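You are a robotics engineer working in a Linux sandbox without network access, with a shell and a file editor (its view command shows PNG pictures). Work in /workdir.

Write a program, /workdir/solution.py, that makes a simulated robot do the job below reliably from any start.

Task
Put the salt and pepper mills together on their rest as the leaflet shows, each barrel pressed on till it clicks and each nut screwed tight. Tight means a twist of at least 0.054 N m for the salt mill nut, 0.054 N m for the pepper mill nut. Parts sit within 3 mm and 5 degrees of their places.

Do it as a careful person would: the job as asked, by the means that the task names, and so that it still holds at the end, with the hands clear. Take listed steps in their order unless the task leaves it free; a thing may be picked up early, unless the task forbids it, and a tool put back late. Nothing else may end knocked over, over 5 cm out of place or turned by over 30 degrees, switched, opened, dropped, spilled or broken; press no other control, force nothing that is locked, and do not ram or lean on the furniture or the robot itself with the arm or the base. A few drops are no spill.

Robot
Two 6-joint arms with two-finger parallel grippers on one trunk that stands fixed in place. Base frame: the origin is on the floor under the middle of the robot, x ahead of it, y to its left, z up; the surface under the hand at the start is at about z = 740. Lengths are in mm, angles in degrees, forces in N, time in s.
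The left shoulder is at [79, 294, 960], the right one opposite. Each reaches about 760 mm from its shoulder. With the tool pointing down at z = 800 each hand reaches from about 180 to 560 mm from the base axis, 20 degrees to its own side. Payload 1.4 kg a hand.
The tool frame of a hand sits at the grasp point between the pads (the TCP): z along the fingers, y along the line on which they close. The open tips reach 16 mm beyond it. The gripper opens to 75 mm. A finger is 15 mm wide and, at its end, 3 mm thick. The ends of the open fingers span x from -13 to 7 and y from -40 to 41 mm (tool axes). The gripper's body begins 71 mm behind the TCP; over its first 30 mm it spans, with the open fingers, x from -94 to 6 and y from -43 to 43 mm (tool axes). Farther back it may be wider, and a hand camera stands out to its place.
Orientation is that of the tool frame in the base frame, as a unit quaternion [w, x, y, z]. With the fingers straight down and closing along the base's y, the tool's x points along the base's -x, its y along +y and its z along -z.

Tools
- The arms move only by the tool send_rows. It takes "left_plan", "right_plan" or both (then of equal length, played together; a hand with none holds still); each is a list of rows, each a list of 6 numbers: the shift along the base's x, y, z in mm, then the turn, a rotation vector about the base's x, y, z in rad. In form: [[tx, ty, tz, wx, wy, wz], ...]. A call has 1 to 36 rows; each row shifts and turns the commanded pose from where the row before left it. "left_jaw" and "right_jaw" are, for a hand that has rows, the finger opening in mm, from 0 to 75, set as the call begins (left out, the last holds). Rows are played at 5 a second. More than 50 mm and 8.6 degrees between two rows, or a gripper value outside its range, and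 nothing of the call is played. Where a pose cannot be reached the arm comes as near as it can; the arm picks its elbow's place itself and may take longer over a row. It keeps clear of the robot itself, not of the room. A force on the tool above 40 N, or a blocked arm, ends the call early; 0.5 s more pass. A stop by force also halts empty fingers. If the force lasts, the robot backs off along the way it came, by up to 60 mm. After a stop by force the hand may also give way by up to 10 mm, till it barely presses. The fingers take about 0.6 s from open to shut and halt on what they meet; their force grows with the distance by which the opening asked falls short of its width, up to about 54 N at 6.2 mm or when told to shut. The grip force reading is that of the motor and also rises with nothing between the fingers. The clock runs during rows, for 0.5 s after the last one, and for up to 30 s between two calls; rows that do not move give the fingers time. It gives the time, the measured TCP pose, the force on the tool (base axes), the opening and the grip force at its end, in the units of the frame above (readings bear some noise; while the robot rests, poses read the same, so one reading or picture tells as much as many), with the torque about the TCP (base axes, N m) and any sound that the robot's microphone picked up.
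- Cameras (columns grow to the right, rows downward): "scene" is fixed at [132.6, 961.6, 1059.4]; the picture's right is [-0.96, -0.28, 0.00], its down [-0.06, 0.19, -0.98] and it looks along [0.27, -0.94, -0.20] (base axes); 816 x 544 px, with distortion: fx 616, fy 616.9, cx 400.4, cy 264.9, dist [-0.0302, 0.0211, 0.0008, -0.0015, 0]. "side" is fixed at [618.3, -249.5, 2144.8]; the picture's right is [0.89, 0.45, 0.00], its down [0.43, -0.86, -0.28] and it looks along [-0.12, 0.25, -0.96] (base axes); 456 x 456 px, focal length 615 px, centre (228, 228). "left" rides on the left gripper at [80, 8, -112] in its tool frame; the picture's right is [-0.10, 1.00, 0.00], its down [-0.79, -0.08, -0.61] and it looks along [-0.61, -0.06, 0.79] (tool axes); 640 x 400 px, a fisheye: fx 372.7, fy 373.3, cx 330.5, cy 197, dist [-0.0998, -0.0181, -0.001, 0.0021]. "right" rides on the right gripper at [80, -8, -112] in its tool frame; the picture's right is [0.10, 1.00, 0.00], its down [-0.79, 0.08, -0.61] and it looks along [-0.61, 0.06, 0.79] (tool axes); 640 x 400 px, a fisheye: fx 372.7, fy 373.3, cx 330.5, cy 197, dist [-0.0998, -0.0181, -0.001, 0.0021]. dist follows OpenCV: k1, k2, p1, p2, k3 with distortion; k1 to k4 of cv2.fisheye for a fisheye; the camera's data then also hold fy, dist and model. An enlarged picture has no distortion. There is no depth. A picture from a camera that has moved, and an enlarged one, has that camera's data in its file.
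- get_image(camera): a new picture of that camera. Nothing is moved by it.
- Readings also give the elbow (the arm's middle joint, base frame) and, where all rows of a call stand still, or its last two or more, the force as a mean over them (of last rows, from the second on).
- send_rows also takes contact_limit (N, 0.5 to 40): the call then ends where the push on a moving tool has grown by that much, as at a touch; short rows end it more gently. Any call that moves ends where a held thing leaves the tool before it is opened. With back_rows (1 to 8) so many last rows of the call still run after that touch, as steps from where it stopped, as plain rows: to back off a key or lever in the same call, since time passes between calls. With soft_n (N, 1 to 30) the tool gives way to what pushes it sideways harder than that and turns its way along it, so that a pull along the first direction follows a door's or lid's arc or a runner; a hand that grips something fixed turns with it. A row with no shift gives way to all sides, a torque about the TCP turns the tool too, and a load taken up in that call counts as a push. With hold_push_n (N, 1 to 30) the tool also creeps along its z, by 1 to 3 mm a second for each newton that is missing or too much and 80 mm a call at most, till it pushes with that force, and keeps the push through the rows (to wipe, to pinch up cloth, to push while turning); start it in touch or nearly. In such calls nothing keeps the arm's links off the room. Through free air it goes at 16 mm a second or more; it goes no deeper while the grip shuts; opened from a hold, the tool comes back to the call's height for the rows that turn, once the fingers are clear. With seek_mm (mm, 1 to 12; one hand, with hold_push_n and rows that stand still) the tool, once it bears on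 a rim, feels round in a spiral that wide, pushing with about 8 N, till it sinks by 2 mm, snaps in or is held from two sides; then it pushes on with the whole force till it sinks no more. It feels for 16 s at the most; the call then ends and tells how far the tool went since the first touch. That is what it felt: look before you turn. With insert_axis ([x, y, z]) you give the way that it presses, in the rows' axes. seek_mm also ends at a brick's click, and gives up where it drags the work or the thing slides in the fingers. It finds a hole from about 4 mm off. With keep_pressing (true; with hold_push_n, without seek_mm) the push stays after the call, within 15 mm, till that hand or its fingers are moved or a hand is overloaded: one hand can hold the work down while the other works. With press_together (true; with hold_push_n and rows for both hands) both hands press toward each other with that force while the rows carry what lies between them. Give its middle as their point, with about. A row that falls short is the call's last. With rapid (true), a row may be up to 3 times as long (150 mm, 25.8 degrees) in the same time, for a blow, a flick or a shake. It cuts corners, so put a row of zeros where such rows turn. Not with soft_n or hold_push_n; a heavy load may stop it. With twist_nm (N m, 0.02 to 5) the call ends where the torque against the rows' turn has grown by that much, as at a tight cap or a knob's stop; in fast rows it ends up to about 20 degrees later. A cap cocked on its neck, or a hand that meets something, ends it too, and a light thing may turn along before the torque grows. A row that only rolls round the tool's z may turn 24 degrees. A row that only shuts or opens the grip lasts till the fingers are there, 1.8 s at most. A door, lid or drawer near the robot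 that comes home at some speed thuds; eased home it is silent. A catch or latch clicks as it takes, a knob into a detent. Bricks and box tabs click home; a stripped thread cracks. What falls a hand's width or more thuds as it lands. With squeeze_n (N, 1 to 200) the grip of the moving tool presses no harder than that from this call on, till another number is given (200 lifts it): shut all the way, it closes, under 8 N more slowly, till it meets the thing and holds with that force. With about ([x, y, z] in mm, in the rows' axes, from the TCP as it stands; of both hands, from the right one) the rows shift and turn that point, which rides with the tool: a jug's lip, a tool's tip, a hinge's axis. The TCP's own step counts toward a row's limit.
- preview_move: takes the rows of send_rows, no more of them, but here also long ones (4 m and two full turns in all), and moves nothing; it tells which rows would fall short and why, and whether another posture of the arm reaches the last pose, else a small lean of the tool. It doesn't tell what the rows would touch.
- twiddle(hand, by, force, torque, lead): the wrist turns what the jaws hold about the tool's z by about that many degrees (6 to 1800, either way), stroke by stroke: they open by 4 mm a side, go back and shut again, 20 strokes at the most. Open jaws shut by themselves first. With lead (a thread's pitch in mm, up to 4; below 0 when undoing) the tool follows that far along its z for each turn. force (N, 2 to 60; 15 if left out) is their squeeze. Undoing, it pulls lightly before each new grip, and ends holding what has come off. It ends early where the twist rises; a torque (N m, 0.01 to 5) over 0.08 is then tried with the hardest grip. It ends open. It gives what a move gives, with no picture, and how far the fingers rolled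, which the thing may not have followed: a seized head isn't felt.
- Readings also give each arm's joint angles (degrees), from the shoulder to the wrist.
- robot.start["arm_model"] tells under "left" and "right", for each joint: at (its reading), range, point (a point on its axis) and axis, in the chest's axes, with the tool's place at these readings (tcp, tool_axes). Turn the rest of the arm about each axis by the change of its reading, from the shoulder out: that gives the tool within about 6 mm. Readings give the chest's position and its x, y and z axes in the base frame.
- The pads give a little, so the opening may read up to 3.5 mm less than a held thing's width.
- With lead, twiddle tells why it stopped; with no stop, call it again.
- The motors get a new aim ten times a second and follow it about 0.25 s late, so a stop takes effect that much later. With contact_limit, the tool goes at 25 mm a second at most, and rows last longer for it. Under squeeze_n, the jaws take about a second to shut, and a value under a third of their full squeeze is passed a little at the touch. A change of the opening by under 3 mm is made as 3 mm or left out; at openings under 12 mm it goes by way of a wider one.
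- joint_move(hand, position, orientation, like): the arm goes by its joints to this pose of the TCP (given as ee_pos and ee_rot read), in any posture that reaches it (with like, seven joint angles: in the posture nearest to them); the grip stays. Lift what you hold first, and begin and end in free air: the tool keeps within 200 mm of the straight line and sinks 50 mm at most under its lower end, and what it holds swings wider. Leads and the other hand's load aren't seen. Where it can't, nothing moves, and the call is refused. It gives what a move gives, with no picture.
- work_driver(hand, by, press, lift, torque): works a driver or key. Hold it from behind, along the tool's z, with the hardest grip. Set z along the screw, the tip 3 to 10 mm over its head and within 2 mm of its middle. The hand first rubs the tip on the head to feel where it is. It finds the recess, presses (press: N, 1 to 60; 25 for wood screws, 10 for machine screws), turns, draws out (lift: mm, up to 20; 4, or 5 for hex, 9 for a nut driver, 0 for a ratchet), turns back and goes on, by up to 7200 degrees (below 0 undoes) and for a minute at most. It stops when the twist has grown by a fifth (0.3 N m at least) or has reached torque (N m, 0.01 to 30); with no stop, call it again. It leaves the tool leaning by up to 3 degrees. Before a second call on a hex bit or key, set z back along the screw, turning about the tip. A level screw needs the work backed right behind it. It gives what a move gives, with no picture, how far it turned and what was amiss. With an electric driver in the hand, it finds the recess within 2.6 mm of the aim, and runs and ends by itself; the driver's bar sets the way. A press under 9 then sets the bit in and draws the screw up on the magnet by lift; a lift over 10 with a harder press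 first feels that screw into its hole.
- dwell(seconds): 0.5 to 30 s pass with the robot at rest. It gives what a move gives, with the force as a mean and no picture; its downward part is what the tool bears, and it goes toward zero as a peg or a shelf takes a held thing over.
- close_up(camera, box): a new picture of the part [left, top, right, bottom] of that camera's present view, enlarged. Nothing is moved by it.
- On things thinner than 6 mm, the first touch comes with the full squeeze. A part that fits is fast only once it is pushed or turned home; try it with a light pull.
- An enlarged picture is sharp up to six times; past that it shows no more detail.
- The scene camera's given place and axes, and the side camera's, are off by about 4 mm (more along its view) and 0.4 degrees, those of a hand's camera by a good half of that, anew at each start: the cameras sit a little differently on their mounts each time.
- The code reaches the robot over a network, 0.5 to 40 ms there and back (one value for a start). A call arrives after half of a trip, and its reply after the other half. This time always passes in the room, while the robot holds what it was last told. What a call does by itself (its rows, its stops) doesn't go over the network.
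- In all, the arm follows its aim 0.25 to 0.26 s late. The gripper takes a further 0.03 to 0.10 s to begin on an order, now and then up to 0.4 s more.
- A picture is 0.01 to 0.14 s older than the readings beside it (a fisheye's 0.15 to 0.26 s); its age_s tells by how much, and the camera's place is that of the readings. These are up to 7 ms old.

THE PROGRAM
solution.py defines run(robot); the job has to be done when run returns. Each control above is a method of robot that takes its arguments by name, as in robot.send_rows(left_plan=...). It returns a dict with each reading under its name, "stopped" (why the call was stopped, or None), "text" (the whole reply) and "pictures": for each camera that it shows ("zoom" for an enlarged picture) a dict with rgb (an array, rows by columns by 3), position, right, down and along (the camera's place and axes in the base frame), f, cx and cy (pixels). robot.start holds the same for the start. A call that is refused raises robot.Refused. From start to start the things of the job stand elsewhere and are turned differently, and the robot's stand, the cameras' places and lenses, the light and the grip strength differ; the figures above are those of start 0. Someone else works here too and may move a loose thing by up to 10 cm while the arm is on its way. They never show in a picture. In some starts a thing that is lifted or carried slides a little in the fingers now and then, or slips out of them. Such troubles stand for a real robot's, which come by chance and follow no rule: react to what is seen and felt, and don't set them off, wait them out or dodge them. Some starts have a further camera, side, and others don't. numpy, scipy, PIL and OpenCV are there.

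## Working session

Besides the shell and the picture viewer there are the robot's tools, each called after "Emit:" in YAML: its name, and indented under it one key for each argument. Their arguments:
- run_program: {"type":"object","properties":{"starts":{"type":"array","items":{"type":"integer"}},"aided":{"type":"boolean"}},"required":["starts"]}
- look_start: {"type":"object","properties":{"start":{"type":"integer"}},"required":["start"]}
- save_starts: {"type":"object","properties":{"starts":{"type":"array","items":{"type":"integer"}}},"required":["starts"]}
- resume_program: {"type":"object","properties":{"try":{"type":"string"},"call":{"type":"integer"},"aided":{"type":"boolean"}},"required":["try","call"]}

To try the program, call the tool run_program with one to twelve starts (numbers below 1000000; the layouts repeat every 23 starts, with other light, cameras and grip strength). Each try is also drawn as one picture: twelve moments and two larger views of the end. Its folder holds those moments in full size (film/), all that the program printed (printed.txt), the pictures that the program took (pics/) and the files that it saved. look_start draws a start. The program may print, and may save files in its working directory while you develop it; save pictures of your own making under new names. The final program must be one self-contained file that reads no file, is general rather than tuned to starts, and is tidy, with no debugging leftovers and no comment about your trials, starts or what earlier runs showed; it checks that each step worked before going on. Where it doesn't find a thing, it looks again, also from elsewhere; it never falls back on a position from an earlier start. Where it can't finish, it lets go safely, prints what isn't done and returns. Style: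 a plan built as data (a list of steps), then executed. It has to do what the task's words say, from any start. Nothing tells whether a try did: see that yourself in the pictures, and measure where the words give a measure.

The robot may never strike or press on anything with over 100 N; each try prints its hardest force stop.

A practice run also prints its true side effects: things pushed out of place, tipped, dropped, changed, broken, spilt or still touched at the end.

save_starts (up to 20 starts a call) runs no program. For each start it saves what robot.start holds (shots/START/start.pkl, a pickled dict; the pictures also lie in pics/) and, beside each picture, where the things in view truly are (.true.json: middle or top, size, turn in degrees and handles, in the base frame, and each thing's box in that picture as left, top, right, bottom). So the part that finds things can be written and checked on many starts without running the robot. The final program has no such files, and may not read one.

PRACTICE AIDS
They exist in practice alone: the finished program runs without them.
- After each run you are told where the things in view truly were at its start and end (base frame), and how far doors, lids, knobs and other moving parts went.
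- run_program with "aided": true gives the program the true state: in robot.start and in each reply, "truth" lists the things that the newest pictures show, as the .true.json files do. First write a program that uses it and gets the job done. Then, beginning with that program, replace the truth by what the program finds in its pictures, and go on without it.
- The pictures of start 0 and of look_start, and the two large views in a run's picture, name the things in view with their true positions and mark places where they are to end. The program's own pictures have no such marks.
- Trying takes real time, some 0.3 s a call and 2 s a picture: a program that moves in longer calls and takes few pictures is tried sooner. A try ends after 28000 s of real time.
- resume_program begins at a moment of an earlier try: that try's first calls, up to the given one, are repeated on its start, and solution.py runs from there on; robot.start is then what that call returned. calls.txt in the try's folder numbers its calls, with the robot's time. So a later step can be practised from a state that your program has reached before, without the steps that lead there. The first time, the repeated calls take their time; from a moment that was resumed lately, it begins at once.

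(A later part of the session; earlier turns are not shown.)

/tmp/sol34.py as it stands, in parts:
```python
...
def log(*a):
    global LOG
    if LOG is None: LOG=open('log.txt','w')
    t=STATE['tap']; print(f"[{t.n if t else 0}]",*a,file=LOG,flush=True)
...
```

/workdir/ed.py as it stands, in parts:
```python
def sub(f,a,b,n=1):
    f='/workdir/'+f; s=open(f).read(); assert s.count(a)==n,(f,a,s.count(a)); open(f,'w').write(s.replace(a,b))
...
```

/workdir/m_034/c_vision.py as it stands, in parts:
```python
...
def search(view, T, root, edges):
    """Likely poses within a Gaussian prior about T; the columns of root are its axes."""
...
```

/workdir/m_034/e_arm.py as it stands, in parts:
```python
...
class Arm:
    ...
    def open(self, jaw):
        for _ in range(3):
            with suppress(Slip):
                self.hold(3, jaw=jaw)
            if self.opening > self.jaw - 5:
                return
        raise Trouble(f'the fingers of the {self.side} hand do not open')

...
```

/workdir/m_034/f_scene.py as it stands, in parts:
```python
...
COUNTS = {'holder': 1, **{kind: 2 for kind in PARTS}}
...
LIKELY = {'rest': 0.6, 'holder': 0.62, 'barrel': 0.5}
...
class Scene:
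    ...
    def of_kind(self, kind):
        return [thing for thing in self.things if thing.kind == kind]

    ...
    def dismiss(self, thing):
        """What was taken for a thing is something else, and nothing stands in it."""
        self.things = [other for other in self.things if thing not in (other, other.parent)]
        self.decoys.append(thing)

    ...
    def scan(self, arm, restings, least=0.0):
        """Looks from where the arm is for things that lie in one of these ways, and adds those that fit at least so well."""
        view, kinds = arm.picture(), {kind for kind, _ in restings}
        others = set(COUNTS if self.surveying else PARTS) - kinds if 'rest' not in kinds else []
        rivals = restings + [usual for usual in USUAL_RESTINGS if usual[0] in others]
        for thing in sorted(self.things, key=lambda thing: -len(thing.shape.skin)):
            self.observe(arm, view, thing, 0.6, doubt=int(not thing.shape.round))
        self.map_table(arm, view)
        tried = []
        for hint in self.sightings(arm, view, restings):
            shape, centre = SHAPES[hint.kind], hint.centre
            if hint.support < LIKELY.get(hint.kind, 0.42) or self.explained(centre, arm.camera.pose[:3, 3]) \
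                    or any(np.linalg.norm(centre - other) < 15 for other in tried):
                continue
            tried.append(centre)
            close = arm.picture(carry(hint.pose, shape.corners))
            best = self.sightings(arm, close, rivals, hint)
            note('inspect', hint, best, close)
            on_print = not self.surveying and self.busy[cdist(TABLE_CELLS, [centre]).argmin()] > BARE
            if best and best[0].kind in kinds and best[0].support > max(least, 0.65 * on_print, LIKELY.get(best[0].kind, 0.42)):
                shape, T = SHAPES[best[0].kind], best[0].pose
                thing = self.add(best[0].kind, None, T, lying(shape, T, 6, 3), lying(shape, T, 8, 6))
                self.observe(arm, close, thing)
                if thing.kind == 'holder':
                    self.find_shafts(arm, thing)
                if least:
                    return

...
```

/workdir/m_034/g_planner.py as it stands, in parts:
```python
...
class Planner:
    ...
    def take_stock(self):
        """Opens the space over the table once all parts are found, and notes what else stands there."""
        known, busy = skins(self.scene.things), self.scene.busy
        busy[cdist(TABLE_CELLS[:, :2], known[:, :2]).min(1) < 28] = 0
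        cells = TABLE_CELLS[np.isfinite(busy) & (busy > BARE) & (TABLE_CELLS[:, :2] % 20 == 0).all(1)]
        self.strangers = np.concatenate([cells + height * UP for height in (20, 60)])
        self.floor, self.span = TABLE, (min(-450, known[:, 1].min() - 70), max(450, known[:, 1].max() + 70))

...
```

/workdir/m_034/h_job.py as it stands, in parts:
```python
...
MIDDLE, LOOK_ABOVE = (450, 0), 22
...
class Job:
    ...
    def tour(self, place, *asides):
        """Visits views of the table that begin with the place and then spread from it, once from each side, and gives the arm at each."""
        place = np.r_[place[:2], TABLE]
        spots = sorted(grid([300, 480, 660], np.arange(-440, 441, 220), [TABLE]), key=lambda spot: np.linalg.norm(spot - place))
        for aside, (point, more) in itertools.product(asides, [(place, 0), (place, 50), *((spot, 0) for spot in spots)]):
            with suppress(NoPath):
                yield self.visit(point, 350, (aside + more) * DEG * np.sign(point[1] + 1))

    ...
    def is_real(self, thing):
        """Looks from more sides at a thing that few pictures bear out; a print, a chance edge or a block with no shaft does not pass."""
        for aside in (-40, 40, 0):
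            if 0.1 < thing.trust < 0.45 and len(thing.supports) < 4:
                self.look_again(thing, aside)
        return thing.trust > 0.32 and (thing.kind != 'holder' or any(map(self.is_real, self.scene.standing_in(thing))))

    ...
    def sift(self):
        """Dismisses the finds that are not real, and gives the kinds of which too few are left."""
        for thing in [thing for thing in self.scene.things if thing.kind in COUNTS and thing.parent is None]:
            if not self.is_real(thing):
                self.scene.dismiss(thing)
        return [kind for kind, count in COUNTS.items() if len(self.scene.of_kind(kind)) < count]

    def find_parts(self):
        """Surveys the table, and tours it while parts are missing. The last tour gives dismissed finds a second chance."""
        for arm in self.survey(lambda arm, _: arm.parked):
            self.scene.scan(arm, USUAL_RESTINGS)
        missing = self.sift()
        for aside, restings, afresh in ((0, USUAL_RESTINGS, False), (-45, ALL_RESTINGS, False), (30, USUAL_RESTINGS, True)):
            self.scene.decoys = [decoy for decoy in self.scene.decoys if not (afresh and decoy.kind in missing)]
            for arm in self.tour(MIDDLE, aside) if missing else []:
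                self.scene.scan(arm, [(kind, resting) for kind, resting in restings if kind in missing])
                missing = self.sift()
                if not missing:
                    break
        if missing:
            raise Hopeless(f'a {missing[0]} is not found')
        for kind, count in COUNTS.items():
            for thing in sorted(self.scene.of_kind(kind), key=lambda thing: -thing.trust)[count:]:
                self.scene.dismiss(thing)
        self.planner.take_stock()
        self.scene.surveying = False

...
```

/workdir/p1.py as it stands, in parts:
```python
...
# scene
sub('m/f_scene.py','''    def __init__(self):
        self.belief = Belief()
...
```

View /workdir/pics/m.png

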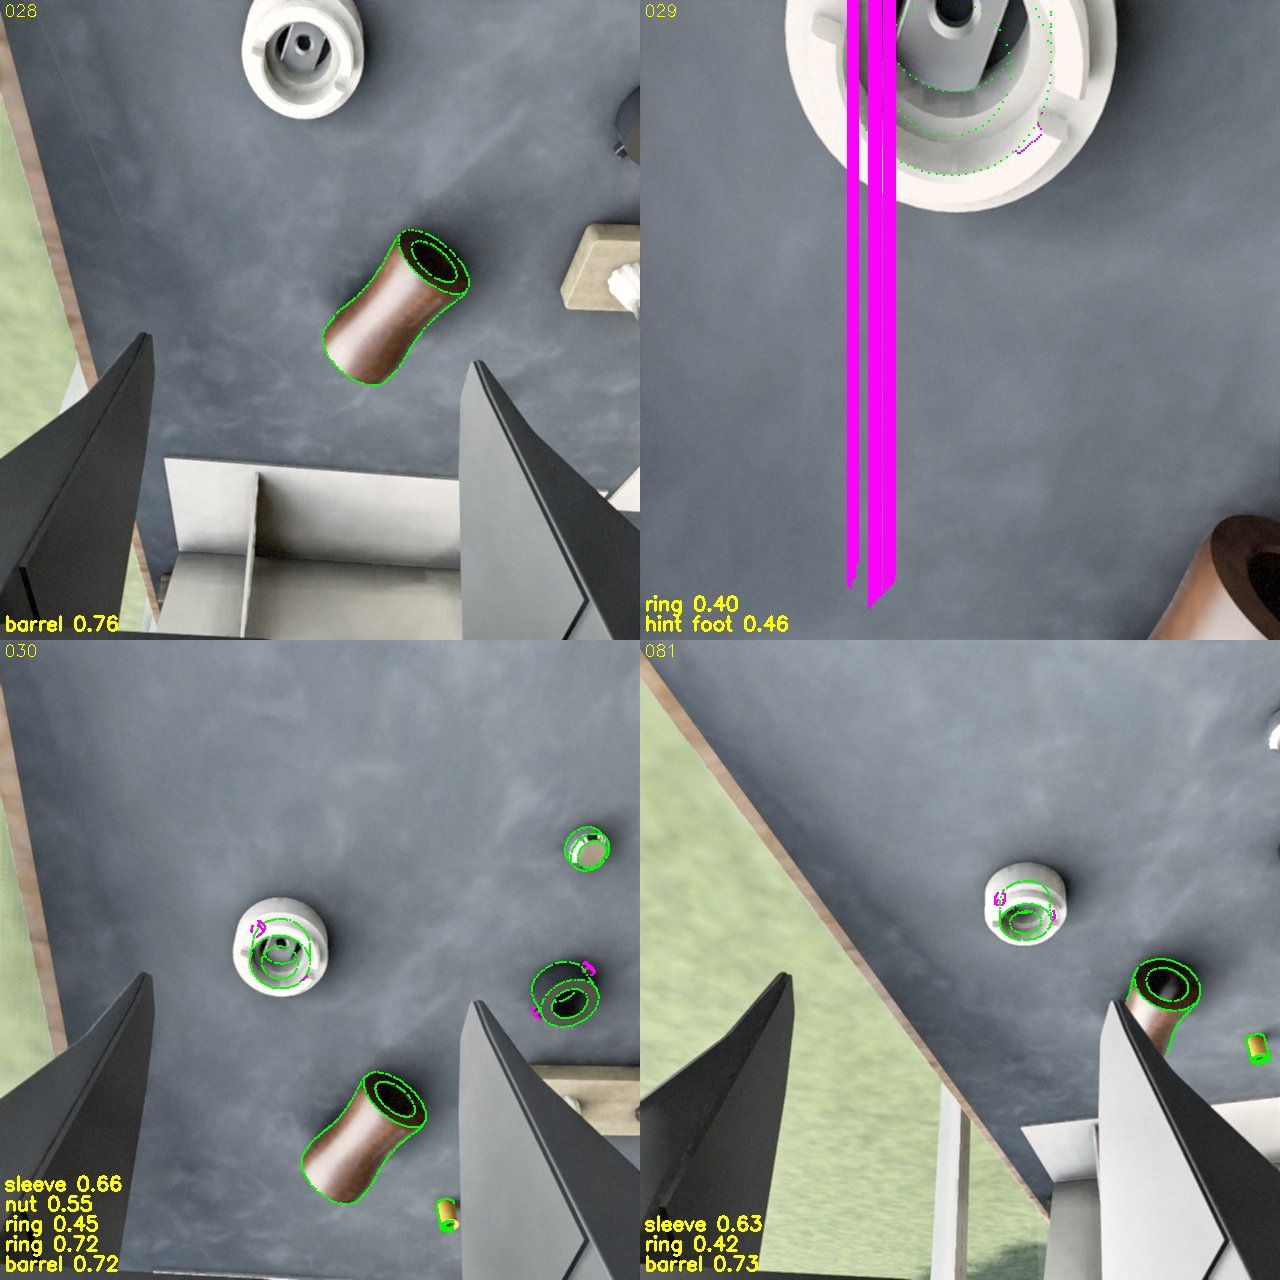

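```bash
cd /workdir; python3 - <<'EOF'
import re,glob,ast
L={'rest':0.6,'holder':0.62,'barrel':0.5}
n=0
for f in sorted(glob.glob('runs/03[1-4]_start*/log.txt')):
    for line in open(f):
        m=re.search(r"inspect (\w+) ([\d.]+) at (\[.*?\]) -> (\[.*\])",line)
        if not m: continue
        best=ast.literal_eval(m.group(4)); n+=1
        if best and best[0][0]!=m.group(1) and best[0][1]>L.get(best[0][0],0.42):
            print(f[5:17],line.strip()[:170])
print(n)
EOF
cat tr.sh; sed -n 420,822p m/h_job.py
```

```text
031_start148 [41] v19 inspect barrel 0.52 at [759.2 271.5] -> [('holder', 0.63, 5.5), ('barrel', 0.41, 2.5), ('holder', 0.37, 2.2)]
032_start174 [48] v29 inspect nut 0.43 at [547.9 352.8] -> [('holder', 0.63, 5.8), ('holder', 0.59, 5.4)]
032_start174 [60] v37 inspect ring 0.45 at [ 369.4 -239.2] -> [('foot', 0.61, 8.5), ('ring', 0.38, 1.8)]
033_start211 [44] v23 inspect nut 0.44 at [553.6 341.1] -> [('holder', 0.65, 6.1), ('holder', 0.54, 4.5), ('sleeve', 0.37, 1.4)]
034_start149 [51] v29 inspect foot 0.46 at [ 485.8 -377.6] -> [('ring', 0.43, 2.2)]
933
#!/bin/bash
# tr.sh RUN : troubles of all starts
for d in /workdir/runs/$1_start*; do awk -v s=${d##*start} '/=====/{k=$3} /TROUBLE|thud|crack|Traceback|END [a-z]/{sub(/TROUBLE /,""); l=substr($0,index($0,"]")+2); if(l!=p) print "s" s, "k" k, substr($0,1,'${2:-130}'); p=l}' $d/log.txt; done
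            onward[np.abs(wrap(BEARINGS[0], SHAPES[kind].key_period)) > 0.01] = np.inf
        if kind == 'foot':
            out = min((T[:3, 3] - shoulder(side) for side in SIDES), key=np.linalg.norm)
            onward = (wrap(BEARINGS[0] - np.arctan2(out[1], out[0]), np.pi) / (40 * DEG)) ** 2
        if kind == 'nut':
            motions = [motions[-1], *first_stroke(T[:3, 3])]
        return Place(shift(z=handling.slides) @ T, motions, self.standing(mill), onward)

    def on_axis(self, mill, part, guide, turn, height):
        """The upright pose of the part at a height above its seat, on the axis of the guide."""
        seat = self.seat_pose(mill, part.kind)
        axis = self.rest.pose @ mill.recess if guide == 'rest' else mill.parts[guide].pose
        place = axis[:3, 3] + axis[:3, 2] * (seat[2, 3] + height - axis[2, 3]) / axis[2, 2]
        if part.kind in ('ring', 'head'):
            turn += wrap(heading(seat) - part.key - turn, part.shape.key_period)
        return shift(*place) @ spin(2, turn)

    def watchers(self, arm, drop):
        """Brings the idle hand, if it can, to where it sees the held part from the side and leaves it room to go down and turn."""
        idle, point = arm.other, arm.held.pose[:3, 3] - 10 * UP
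        bearing = np.arctan2(*(point - shoulder(idle.side))[1::-1])
        way = shift(z=-drop * np.array([0, 0.5, 1])) @ arm.hand.pose
        with arm.stationed([*way, *(first_stroke(point) @ way[-1] if arm.held.kind == 'nut' else [])]):
            cost, T = self.planner.vantage(idle, point, 300, bearing, 40 * DEG, across=point - arm.camera.pose[:3, 3])
        note('watch', idle, cost, T, point, arm)
        if cost > 40:
            return []
        try:
            self.go(idle, T, 75)
        except NoPath:
            return []
        idle.hand.drift(1, 8)
        return [idle]

    def line_up(self, arm, watchers, mill, guide, turn, height):
        """Brings the held part over the guide, by pictures that show both."""
        part, below = arm.held, self.rest if guide == 'rest' else mill.parts[guide]
        for _ in range(3):
            around = carry(part.pose, box_corners((-28, -28, -42), (28, 28, min(55, part.shape.height))))
            for thing, seen in zip((part, below), self.scene.look([arm, *watchers], part, below, frame=around)):
                if seen == GONE:
                    self.see(arm, thing)
            T = self.on_axis(mill, part, guide, turn, height) @ inverse(part.local)
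            note('line_up', arm, T, part)
            miss = step_between(T @ part.local, part.pose)
            if np.linalg.norm(miss[:2]) < 2.5 and np.linalg.norm(miss[3:]) < 3 * DEG:
                return
            arm.glide(T, 4)
            arm.rebase(0.6)

    def insert(self, arm, mill, turn):
        part = arm.held
        entries, slides = PARTS[part.kind].entries, PARTS[part.kind].slides
        top = self.approach(part.kind)
        self.travel(arm, self.on_axis(mill, part, entries[0][1], turn, top + 6) @ inverse(part.local))
        if part.kind == 'foot':
            self.see(arm, self.rest)
        if part.kind == 'nut':
            mill.parts['head'].doubt = spread(0.8, 0.8, 0.8, 0.25, 0.25, 0)
        if part.kind in ('ring', 'barrel'):
            self.line_up(arm, [], mill, 'shaft', turn, top)
            arm.glide(self.on_axis(mill, part, 'foot', turn, entries[0][0] + 16) @ inverse(part.local), contact_limit=9)
            arm.rebase(0.6)
        watchers = self.watchers(arm, self.above_seat_held(mill, part))
        arm.clicked = False
        for (entry, guide), (next_entry, next_guide) in itertools.pairwise([*entries, (None, None)]):
            height = max(self.above_seat_held(mill, part), entry + 9)
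            self.line_up(arm, watchers, mill, guide, turn, min(top, height))

            def pose_at(height):
                return self.on_axis(mill, part, guide, turn, height)

            bottom = next_entry + 11 if next_guide else slides - 2.5 if part.kind == 'sleeve' else -1
            while self.lower(arm, pose_at, entry, bottom) and self.height(part, pose_at) > slides:
                on_loose_shaft = guide == 'shaft' and 'collar' not in mill.parts and self.height(part, pose_at) > entry - 5
                if on_loose_shaft or not self.wiggle(arm, pose_at, {'ring': 8 * DEG, 'head': 20 * DEG}.get(part.kind, 0)):
                    raise Trouble(f'the {part.kind} is held up {self.height(part, pose_at):.0f} mm above its seat')
        note('met', arm, self.height(part, pose_at))
        self.leave(arm, mill, self.height(part, pose_at))
        if self.scene.look([*watchers, arm], part) != [THERE]:
            self.see(arm, part)
        note('seated', self, mill, part)

    def leave(self, arm, mill, height):
        """Leaves the held part in the mill, where it has come to this height above its seat. A nut is first started on its thread."""
        part, centre = arm.held, arm.held.pose[:3, 3]
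        if part.kind == 'nut' and (height < 1.5 or np.hypot(*carry(inverse(mill.parts['head'].pose), centre[None])[0, :2]) > 4):
            raise Trouble('the nut has missed the shaft')
        mill.clicked |= part.kind == 'barrel' and arm.clicked
        self.seat(mill, part, max(height, 0) * (part.kind in ('barrel', 'nut')))
        arm.held = None
        if part.kind == 'nut':
            with suppress(Trouble):
                self.swing(arm, centre, arm.hand.pose, FIRST_STROKE, 3)
        self.let_go(arm)
        self.back_off(arm, 22)

    def seat(self, mill, part, height=0.0):
        """From now on the part is taken to be in the mill, at this height above its seat."""
        seat = PARTS[part.kind].seat
        base = next((mill.parts[kind] for kind in ('head', 'foot') if kind in mill.parts and PARTS[kind].seat < seat), self.rest)
        local = (mill.recess if base is self.rest else shift(z=-PARTS[base.kind].seat)) @ shift(z=seat + height)
        local = local @ spin(2, heading(inverse(base.pose @ local) @ part.pose))
        play = 0.6 if base is self.rest else 0.3
        lean = 0.7 if part.kind in ('shaft', 'collar', 'head') else 4 if part.kind == 'barrel' and not mill.clicked else 2
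        sway = (part.kind in ('collar', 'head')) * turned(inverse(local), spread(0, 0, 0, 0.5, 0.5, 0))
        part.reset(base, local, spread(play, play, 0.5 + bool(height), 0.4, 0.4, 0) + sway)
        part.doubt = spread(play + 0.3, play + 0.3, 2 if part.kind == 'shaft' else 4, lean, lean, 0) + 2 * sway
        mill.parts[part.kind] = part

    def unseat(self, part):
        for mill in self.mills.values():
            if mill.parts.get(part.kind) is part:
                del mill.parts[part.kind]

    def above_seat_held(self, mill, part):
        return part.pose[2, 3] - self.seat_pose(mill, part.kind)[2, 3]

    def above_seat(self, mill, kind):
        """How far the part was last seen above its seat; infinite if it is not on the mill's axis."""
        if kind not in mill.parts:
            return np.inf
        T = inverse(self.seat_pose(mill, kind)) @ mill.parts[kind].pose
        return T[2, 3] if np.hypot(*T[:2, 3]) < 4.5 and tilt(T) < (12 if kind == 'barrel' else 4.5) * DEG else np.inf

    def is_fitted(self, mill, kind):
        """Whether the part was seen in its place, or the next one has gone on over it."""
        mill = self.mills[mill]
        return mill.covers(mill.parts.get(kind)) or self.above_seat(mill, kind) < PARTS[kind].sits

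    def fit_part(self, mill, kind):
        """Does one leg of a part's way: to the mill, or to a stop where it is taken anew."""
        mill = self.mills[mill]
        part, goal = self.choose_part(mill, kind), self.goal(mill, kind)
        self.empty_hands(but=part)
        arm = next((arm for arm in self.arms if arm.held), None)
        if arm is None:
            origin = goal._replace(pose=part.keyed_pose) if kind in mill.parts else origin_of(part)
            arm, grasp = self.planner.plan(part, origin, goal)
            if arm is None:
                return self.clear_way(part, origin, goal)
            T = self.come_down_on(arm, part, grasp)
            if T is None or self.is_fitted(mill.name, kind) or not self.grip(arm, part, T):
                return
        self.lift(arm)
        place, T = self.planner.choose_place(arm, goal) if self.sees(arm, part) else (None, None)
        if place is goal:
            self.insert(arm, mill, heading(T))
        elif place:
            self.set_down(arm, T)
        else:
            self.put_aside(arm)

    def clear_way(self, part, origin, goal):
        """Puts aside a loose part that keeps the hands from this one."""
        built = [thing for mill in self.mills.values() for thing in mill.parts.values()]
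        loose = [thing for thing in self.scene.things if thing.kind in PARTS and thing not in [part, *built]]
        for thing in self.planner.blockers(part, origin, goal, loose):
            arm, grasp = self.planner.plan(thing, origin_of(thing))
            if arm:
                T = self.come_down_on(arm, thing, grasp)
                if T is not None and self.grip(arm, thing, T):
                    self.put_aside(arm)
                return
        raise Trouble(f'no way is found to bring the {part.kind} to its place')

    def press_barrel(self, mill):
        """Grips the barrel by its top, sets it upright and pushes it down till it clicks.

        One that clicks in askew is pressed once more; one that will not click is set onto its catches anew.
        """
        mill = self.mills[mill]
        barrel, had_clicked = mill.parts['barrel'], mill.clicked
        self.empty_hands()

        def upright():
            height = 9 if mill.presses % 3 == 2 and not had_clicked else self.above_seat(mill, 'barrel')
            return self.on_axis(mill, barrel, 'foot', heading(barrel.pose), height)

        arm, grasp = self.planner.presser(barrel, upright(), self.standing(mill))
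        if self.come_down_on(arm, barrel, grasp) is None or not self.is_fitted(mill.name, 'barrel'):
            return
        arm.shut(200)
        if not arm.has(barrel):
            raise Trouble('the top of the barrel is not between the fingers')
        arm.clicked = False
        try:
            self.press(arm, upright() @ inverse(barrel.pose) @ arm.hand.pose)
        finally:
            mill.presses, mill.clicked, mill.latched = mill.presses + 1, had_clicked or arm.clicked, had_clicked
            self.seat(mill, barrel, 0 if mill.clicked else np.clip(self.above_seat(mill, 'barrel'), 0, 8))
        self.let_go(arm)
        self.back_off(arm, HOVER)
        self.see(arm, barrel)
        mill.clicked = self.above_seat(mill, 'barrel') < (3.5 if mill.clicked else 1.5)
        mill.latched = mill.clicked and (had_clicked or tilt(barrel.pose) < 1.1 * DEG)
        note('seated', self, mill, barrel)

    @staticmethod
    def press(arm, T):
        """Pushes down from the pose, harder and harder till just after a click, and steers against straying sideways."""
        arm.glide(T, 3)
        steer = np.zeros(3)
        for push in range(2, 31, 2):
            clicked = arm.clicked
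            arm.play([arm.joints(shift(*steer) @ T, push, np.zeros(3))])
            miss, lag = arm.miss(T), np.linalg.norm((arm.sent - arm.hand.pose)[:3, 3])
            note('press', push, miss, tw(step_between(T, arm.hand.pose))[3:], arm.wrench, 'lag', lag.round(), steer[:2])
            astray = np.hypot(*miss[:2])
            if clicked or astray > 7.5 or miss[2] < -16 or lag > 112:
                return
            steer[:2] -= unit(miss[:2]) * max(astray - 1.5, 0)

    @staticmethod
    def swing(arm, centre, T, angle, push):
        """Swings the hand from the pose T clockwise round the upright line through the centre, pushing down."""
        with suppress(Slip):
            arm.move([arm.joints(P, push) for P in swung(centre, np.linspace(0, -angle, 16)) @ T], 44, 1)

    def stroke(self, arm, nut, on_nut, angle, squeeze):
        """Comes down on the nut, turns it and goes back to over it; gives the twist at the end of the turn in N mm."""
        centre = nut.pose[:3, 3]
        T = shift(*centre) @ on_nut
        arm.glide(T, 8)
        arm.settle(T)
        arm.shut(squeeze)
        if not arm.has(nut):
            raise Trouble('the nut is not between the fingers')
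        self.swing(arm, centre, T, angle, 1.5)
        loaded, done = arm.wrench[5], heading(arm.hand.pose @ inverse(T))
        arm.open(NUT_JAW)
        twist = loaded - max(arm.wrench[5], 0)
        note('turned', f'sq {squeeze} by {-done / DEG:.0f} Mz {loaded:.0f} {arm.wrench[5]:.0f}', arm.miss(swung(centre, done) @ T), truth(centre, 4)[-260:] if STATE.get('truth') else '')
        arm.move([arm.joints(P) for P in shift(z=OVER_NUT) @ swung(centre, np.linspace(done, 0, 8)) @ T], 44)
        arm.rebase(0.5)
        return twist

    def run_down_nut(self, mill):
        """Screws the nut down onto the head while the other hand watches the gap close."""
        mill = self.mills[mill]
        head, nut = mill.parts['head'], mill.parts['nut']
        self.clear_hands()
        watcher, view, arm, T, angle = self.planner.two_hands(self.planner.side_views, nut, nut, self.standing(mill), 150 * DEG)
        on_nut = shift(*-nut.pose[:3, 3]) @ T
        self.go(watcher, view, 75)
        self.see(watcher, head)
        self.go(arm, shift(z=OVER_NUT) @ T, NUT_JAW)
        self.see(arm, nut)
        least, in_vain = np.inf, 0.0
        while True:
            mill.parts['foot'].loosen(spread(0.4, 0.4, 0, 0, 0, 0))
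            nut.loosen(spread(0.1, 0.1, 0.7, 0.1, 0.1, 0))
            if self.scene.look([watcher, arm], head, nut, doubt=0)[1] == GONE:
                self.see(arm, nut)
            gap = (inverse(head.pose) @ nut.pose)[2, 3] - head.shape.height
            note('gap', round(gap, 2))
            if gap < least - 0.3:
                least, in_vain = gap, 0.0
            if gap < 0.3 or in_vain > 400 * DEG:
                break
            self.stroke(arm, nut, on_nut, angle, 10)
            in_vain += angle
        if gap > 1.5:
            raise Trouble('the nut does not go down')
        mill.snug = True

    def reach_round(self, arm, head, T):
        """Puts the open fingers round the head from the side."""
        on_head = shift(*-head.pose[:3, 3]) @ T
        self.travel(arm, T @ shift(z=-BACK_OFF), 75)
        for back in (22, 0):
            self.see(arm, head)
            T = shift(*head.pose[:3, 3]) @ on_head @ shift(z=-back)
            arm.glide(T, 6)
            arm.rebase()
        arm.settle(T, tolerance=0.8)

    def tighten_nut(self, mill):
        """One hand holds the head. The other turns the nut till it slips in the fingers, twice, at well over the twist asked for."""
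        mill = self.mills[mill]
        head, nut = mill.parts['head'], mill.parts['nut']
        self.clear_hands()
        holder, hold, arm, T, angle = self.planner.two_hands(self.planner.side_grips, head, nut, self.standing(mill), 60 * DEG)
        on_nut = shift(*-nut.pose[:3, 3]) @ T
        self.reach_round(holder, head, hold)
        holder.shut(32)
        if not holder.has(head):
            raise Trouble('the head is not between the fingers')
        mill.parts['foot'].loosen(spread(0.4, 0.4, 0.1, 0.5, 0.5, 0))
        self.go(arm, shift(z=OVER_NUT) @ shift(*nut.pose[:3, 3]) @ on_nut, NUT_JAW)
        self.see(arm, nut)
        squeeze, twists = 24, []
        while not mill.tight and len(twists) < 20:
            twists.append(self.stroke(arm, nut, on_nut, angle, squeeze))
            mill.tight = sum(twist > SURE_TWIST for twist in twists) > 1
            squeeze = min(squeeze + (8 if TIGHT < max(twists) <= SURE_TWIST else 2), 54)
            self.scene.look([arm], nut, doubt=0)
        print(f"The {mill.name} mill's nut has taken a twist of {max(twists) / 1000:.2f} N m.")
        self.park(arm)
        holder.open(75)
        holder.glide(holder.hand.pose @ shift(z=-BACK_OFF))
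        mill.parts['foot'].loosen(spread(0.4, 0.4, 0.1, 0.5, 0.5, 0))
        self.see(holder, head)
        note('seated', self, mill, nut)

    def look_over(self):
        """A last look, which shows that both mills still stand as they were built."""
        for mill in self.mills.values():
            arm = self.visit(mill.parts['head'].centre, 260)
            for kind in ('head', 'nut'):
                self.see(arm, mill.parts[kind])
        self.looked_over = True

    # -- troubles

    def unload(self):
        """Takes the push off the hands and sees what they still hold. A loose part is lifted clear, anything else is let go."""
        for arm in self.arms:
            if not arm.parked:
                arm.relax(2)
                if arm.held and not arm.has(arm.held):
                    self.lose(arm.held)
                    arm.held = None
                if arm.held:
                    self.lift(arm)
                elif not arm.jaw:
                    self.let_go(arm)

    def recover(self, afresh):
        """Unloads the hands and finds again what was lost. afresh asks that what is held be put aside, so that it is taken anew."""
        self.unload()
        if afresh or self.scene.lost:
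            self.empty_hands()
        while self.scene.lost:
            self.seek(self.scene.lost[0])

    def clear_hands(self):
        self.empty_hands()
        lower = min(self.arms, key=lambda arm: arm.hand.pose[2, 3] + 1000 * arm.parked)
        if not lower.parked:
            self.travel(lower, parking(lower.side))
            lower.parked = True

    def withdraw(self):
        self.unload()
        self.clear_hands()

    def undone(self, plan):
        return [step for step in plan if not step.check(self, *step.arguments)]

    def work(self, plan):
        """Works at the first step that is not done, till all are; if one cannot be done, gives the reason."""
        tries, troubles, troubled, reason = Counter(), Counter(), False, None
        while self.undone(plan):
            step = self.undone(plan)[0]
            note('step', self, step, tries[step])
            if not tries[step]:
                reason, self.planner.shunned = 'it did not come out right', []
            tries[step] += 1
            if tries[step] > ATTEMPTS:
                return reason
            try:
                if troubled:
                    self.recover(afresh=troubles[step] % 3 == 2 and 'shaft' not in step.arguments)
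                    troubled = False
                    step = self.undone(plan)[0]
                step.action(self, *step.arguments)
            except Hopeless as end:
                return str(end)
            except self.troubles as trouble:
                note('TROUBLE', trouble)
                print(f'Trying again to {step.words}, because {trouble}.')
                self.planner.shun_latest()
                reason, troubled = str(trouble), True
                troubles[step] += 1


Step = namedtuple('Step', 'words action check arguments')
FINISHES = {'barrel': [('press home', Job.press_barrel, lambda job, mill: job.mills[mill].latched)],
            'nut': [('screw down', Job.run_down_nut, lambda job, mill: job.mills[mill].snug),
                    ('tighten', Job.tighten_nut, lambda job, mill: job.mills[mill].tight)]}
PLAN = [Step('find the rest', Job.find_rest, Job.has_rest, ()),
        Step('calibrate the arms', Job.calibrate, lambda job: job.calibrated, ()),
        Step('find the parts', Job.find_parts, lambda job: not job.scene.surveying, ()),
        Step("tell the salt mill's parts from the pepper mill's", Job.tell_apart, lambda job: not job.scene.unsorted, ())]
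for kind, mill in itertools.product(PARTS, ('salt', 'pepper')):
    PLAN.append(Step(f"fit the {mill} mill's {kind}", Job.fit_part, Job.is_fitted, (mill, kind)))
    for verb, action, check in FINISHES.get(kind, []):
        PLAN.append(Step(f"{verb} the {mill} mill's {kind}", action, check, (mill,)))
PLAN.append(Step('look the mills over', Job.look_over, lambda job: job.looked_over, ()))
PLAN.append(Step('take the hands away', Job.withdraw, lambda job: all(arm.parked and not arm.held for arm in job.arms), ()))


def run(robot):
    job = Job(robot)
    reason = job.work(PLAN)
    if not reason:
        print('Both mills are put together.')
        return
    undone = job.undone(PLAN[:-1])
    job.scene.lost.clear()
    job.work(PLAN[-1:])
    print(f'Stopped because {reason}. Not done:', '; '.join(step.words for step in undone + job.undone(PLAN[-1:])))
```

```bash
cd /workdir; python3 - <<'EOF'
from ed import *
sub('m/f_scene.py', """            if best and best[0].kind in kinds and best[0].support > max(least, 0.65 * on_print, LIKELY.get(best[0].kind, 0.42)):
""", """            if best and best[0].kind in kinds and best[0].support > max(least, 0.65 * on_print, LIKELY.get(best[0].kind, 0.42)) \\
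                    and (best[0].kind == hint.kind or best[0].evidence > hint.evidence):
""")
sub('m/h_job.py', '''        """Dismisses the finds that are not real, and gives the kinds of which too few are left."""
        for thing in [thing for thing in self.scene.things if thing.kind in COUNTS and thing.parent is None]:
            if not self.is_real(thing):
                self.scene.dismiss(thing)
''', '''        """Dismisses the finds that are not real or too many, and gives the kinds of which too few are left."""
        for thing in [thing for thing in self.scene.things if thing.kind in COUNTS and thing.parent is None]:
            if not self.is_real(thing):
                self.scene.dismiss(thing)
        for kind, count in COUNTS.items():
            for thing in sorted(self.scene.of_kind(kind), key=lambda thing: -thing.trust)[count:]:
                self.scene.dismiss(thing)
''')
sub('m/h_job.py', '''        for kind, count in COUNTS.items():
            for thing in sorted(self.scene.of_kind(kind), key=lambda thing: -thing.trust)[count:]:
                self.scene.dismiss(thing)
        self.planner.take_stock()
''', '''        self.planner.take_stock()
''')
sub('m/h_job.py', '''            self.scene.decoys = [decoy for decoy in self.scene.decoys if not (afresh and decoy.kind in missing)]
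            for arm in self.tour(MIDDLE, aside) if missing else []:
''', '''            if not missing:
                break
            self.scene.decoys = [decoy for decoy in self.scene.decoys if decoy.kind in missing and not afresh]
            for arm in self.tour(MIDDLE, aside):
''')
EOF
sed -n '/def sift/,/def tell_apart/p' m/h_job.py; cat rp.py; cat build.py; ./tr.sh 034 200; for d in runs/034_start*; do echo $d $(tail -1 $d/log.txt | cut -c1-80); done; grep -n "=====" runs/034_start219/log.txt | cut -c1-120
```

```text
    def sift(self):
        """Dismisses the finds that are not real or too many, and gives the kinds of which too few are left."""
        for thing in [thing for thing in self.scene.things if thing.kind in COUNTS and thing.parent is None]:
            if not self.is_real(thing):
                self.scene.dismiss(thing)
        for kind, count in COUNTS.items():
            for thing in sorted(self.scene.of_kind(kind), key=lambda thing: -thing.trust)[count:]:
                self.scene.dismiss(thing)
        return [kind for kind, count in COUNTS.items() if len(self.scene.of_kind(kind)) < count]

    def find_parts(self):
        """Surveys the table, and tours it while parts are missing. The last tour gives dismissed finds a second chance."""
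        for arm in self.survey(lambda arm, _: arm.parked):
            self.scene.scan(arm, USUAL_RESTINGS)
        missing = self.sift()
        for aside, restings, afresh in ((0, USUAL_RESTINGS, False), (-45, ALL_RESTINGS, False), (30, USUAL_RESTINGS, True)):
            if not missing:
                break
            self.scene.decoys = [decoy for decoy in self.scene.decoys if decoy.kind in missing and not afresh]
            for arm in self.tour(MIDDLE, aside):
                self.scene.scan(arm, [(kind, resting) for kind, resting in restings if kind in missing])
                missing = self.sift()
                if not missing:
                    break
        if missing:
            raise Hopeless(f'a {missing[0]} is not found')
        self.planner.take_stock()
        self.scene.surveying = False

    def tell_apart(self):
# replay a run from a checkpoint: m,job,robot=setup(run,k[,solution])
import os,pickle,numpy as np
from replay import *
def setup(run,k,sol=None):
    os.makedirs('/tmp/ckw',exist_ok=True); os.chdir('/tmp/ckw')
    m=module(sol or f'/workdir/runs/{run}/solution.py'); robot=Fake(run); path=f'/workdir/runs/{run}/ck_{k}.pkl'
    n=pickle.load(open(path,'rb')); robot.k=n; robot.p=sum(c[0]=='close_up' for c in robot.calls[:n+1])
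    job=m.restore(robot,path); m.checkpoint=lambda *a:None
    return m,job,robot
class Stop(BaseException): pass
import sys,glob,re
# usage: build.py final | build.py driver.py LAST [run step]
src=''
for f in sorted(glob.glob('/workdir/m/[a-z]_*.py')):
    src+=re.sub(r'^from [a-z]_\w+ import \*\n','',open(f).read(),flags=re.M)
if sys.argv[1]=='final':
    src=re.sub(r'^ *note\(.*\)\n','',src,flags=re.M)
else:
    R=(sys.argv[3],int(sys.argv[4])) if len(sys.argv)>3 else None
    src+='\n'+open('/workdir/dev.py').read()+f'\nLAST={sys.argv[2]}\nRESUME={R!r}\n'+open('/workdir/'+sys.argv[1]).read()
    if R:
        import pickle; print('resume at call',pickle.load(open(f'/workdir/runs/{R[0]}/ck_{R[1]}.pkl','rb')))
open('/workdir/solution.py','w').write(src); compile(src,'solution.py','exec'); print(len(src.split('\n')),'lines')
s149 k2 [241] END a foot is not found
s221 k7 [208] a pose is beyond the reach of the right arm
runs/034_start117 [520] END None
runs/034_start123 [527] END None
runs/034_start149 [241] ===== 27 take the hands away clock 651 real 646 cpu 95
runs/034_start163 [500] END None
runs/034_start208 [449] END None
runs/034_start212 [517] END None
runs/034_start219 [645] END None
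runs/034_start221 [493] END None
runs/034_start47 [455] END None
1:[0] ===== 0 find the rest clock 0 real 0 cpu 1
6:[8] ===== 1 calibrate the arms clock 12 real 15 cpu 2
15:[23] ===== 2 find the parts clock 42 real 42 cpu 5
114:[79] ===== 3 tell the salt mill's parts from the pepper mill's clock 136 real 231 cpu 44
135:[79] ===== 4 fit the salt mill's foot clock 136 real 231 cpu 44
184:[120] ===== 5 fit the pepper mill's foot clock 188 real 306 cpu 50
227:[159] ===== 6 fit the salt mill's shaft clock 240 real 376 cpu 55
280:[206] ===== 7 fit the pepper mill's shaft clock 302 real 457 cpu 60
445:[362] ===== 8 fit the salt mill's ring clock 449 real 623 cpu 67
525:[437] ===== 9 fit the pepper mill's ring clock 581 real 766 cpu 81
607:[531] ===== 10 fit the salt mill's sleeve clock 748 real 933 cpu 103
661:[588] ===== 11 fit the pepper mill's sleeve clock 816 real 1004 cpu 107
```

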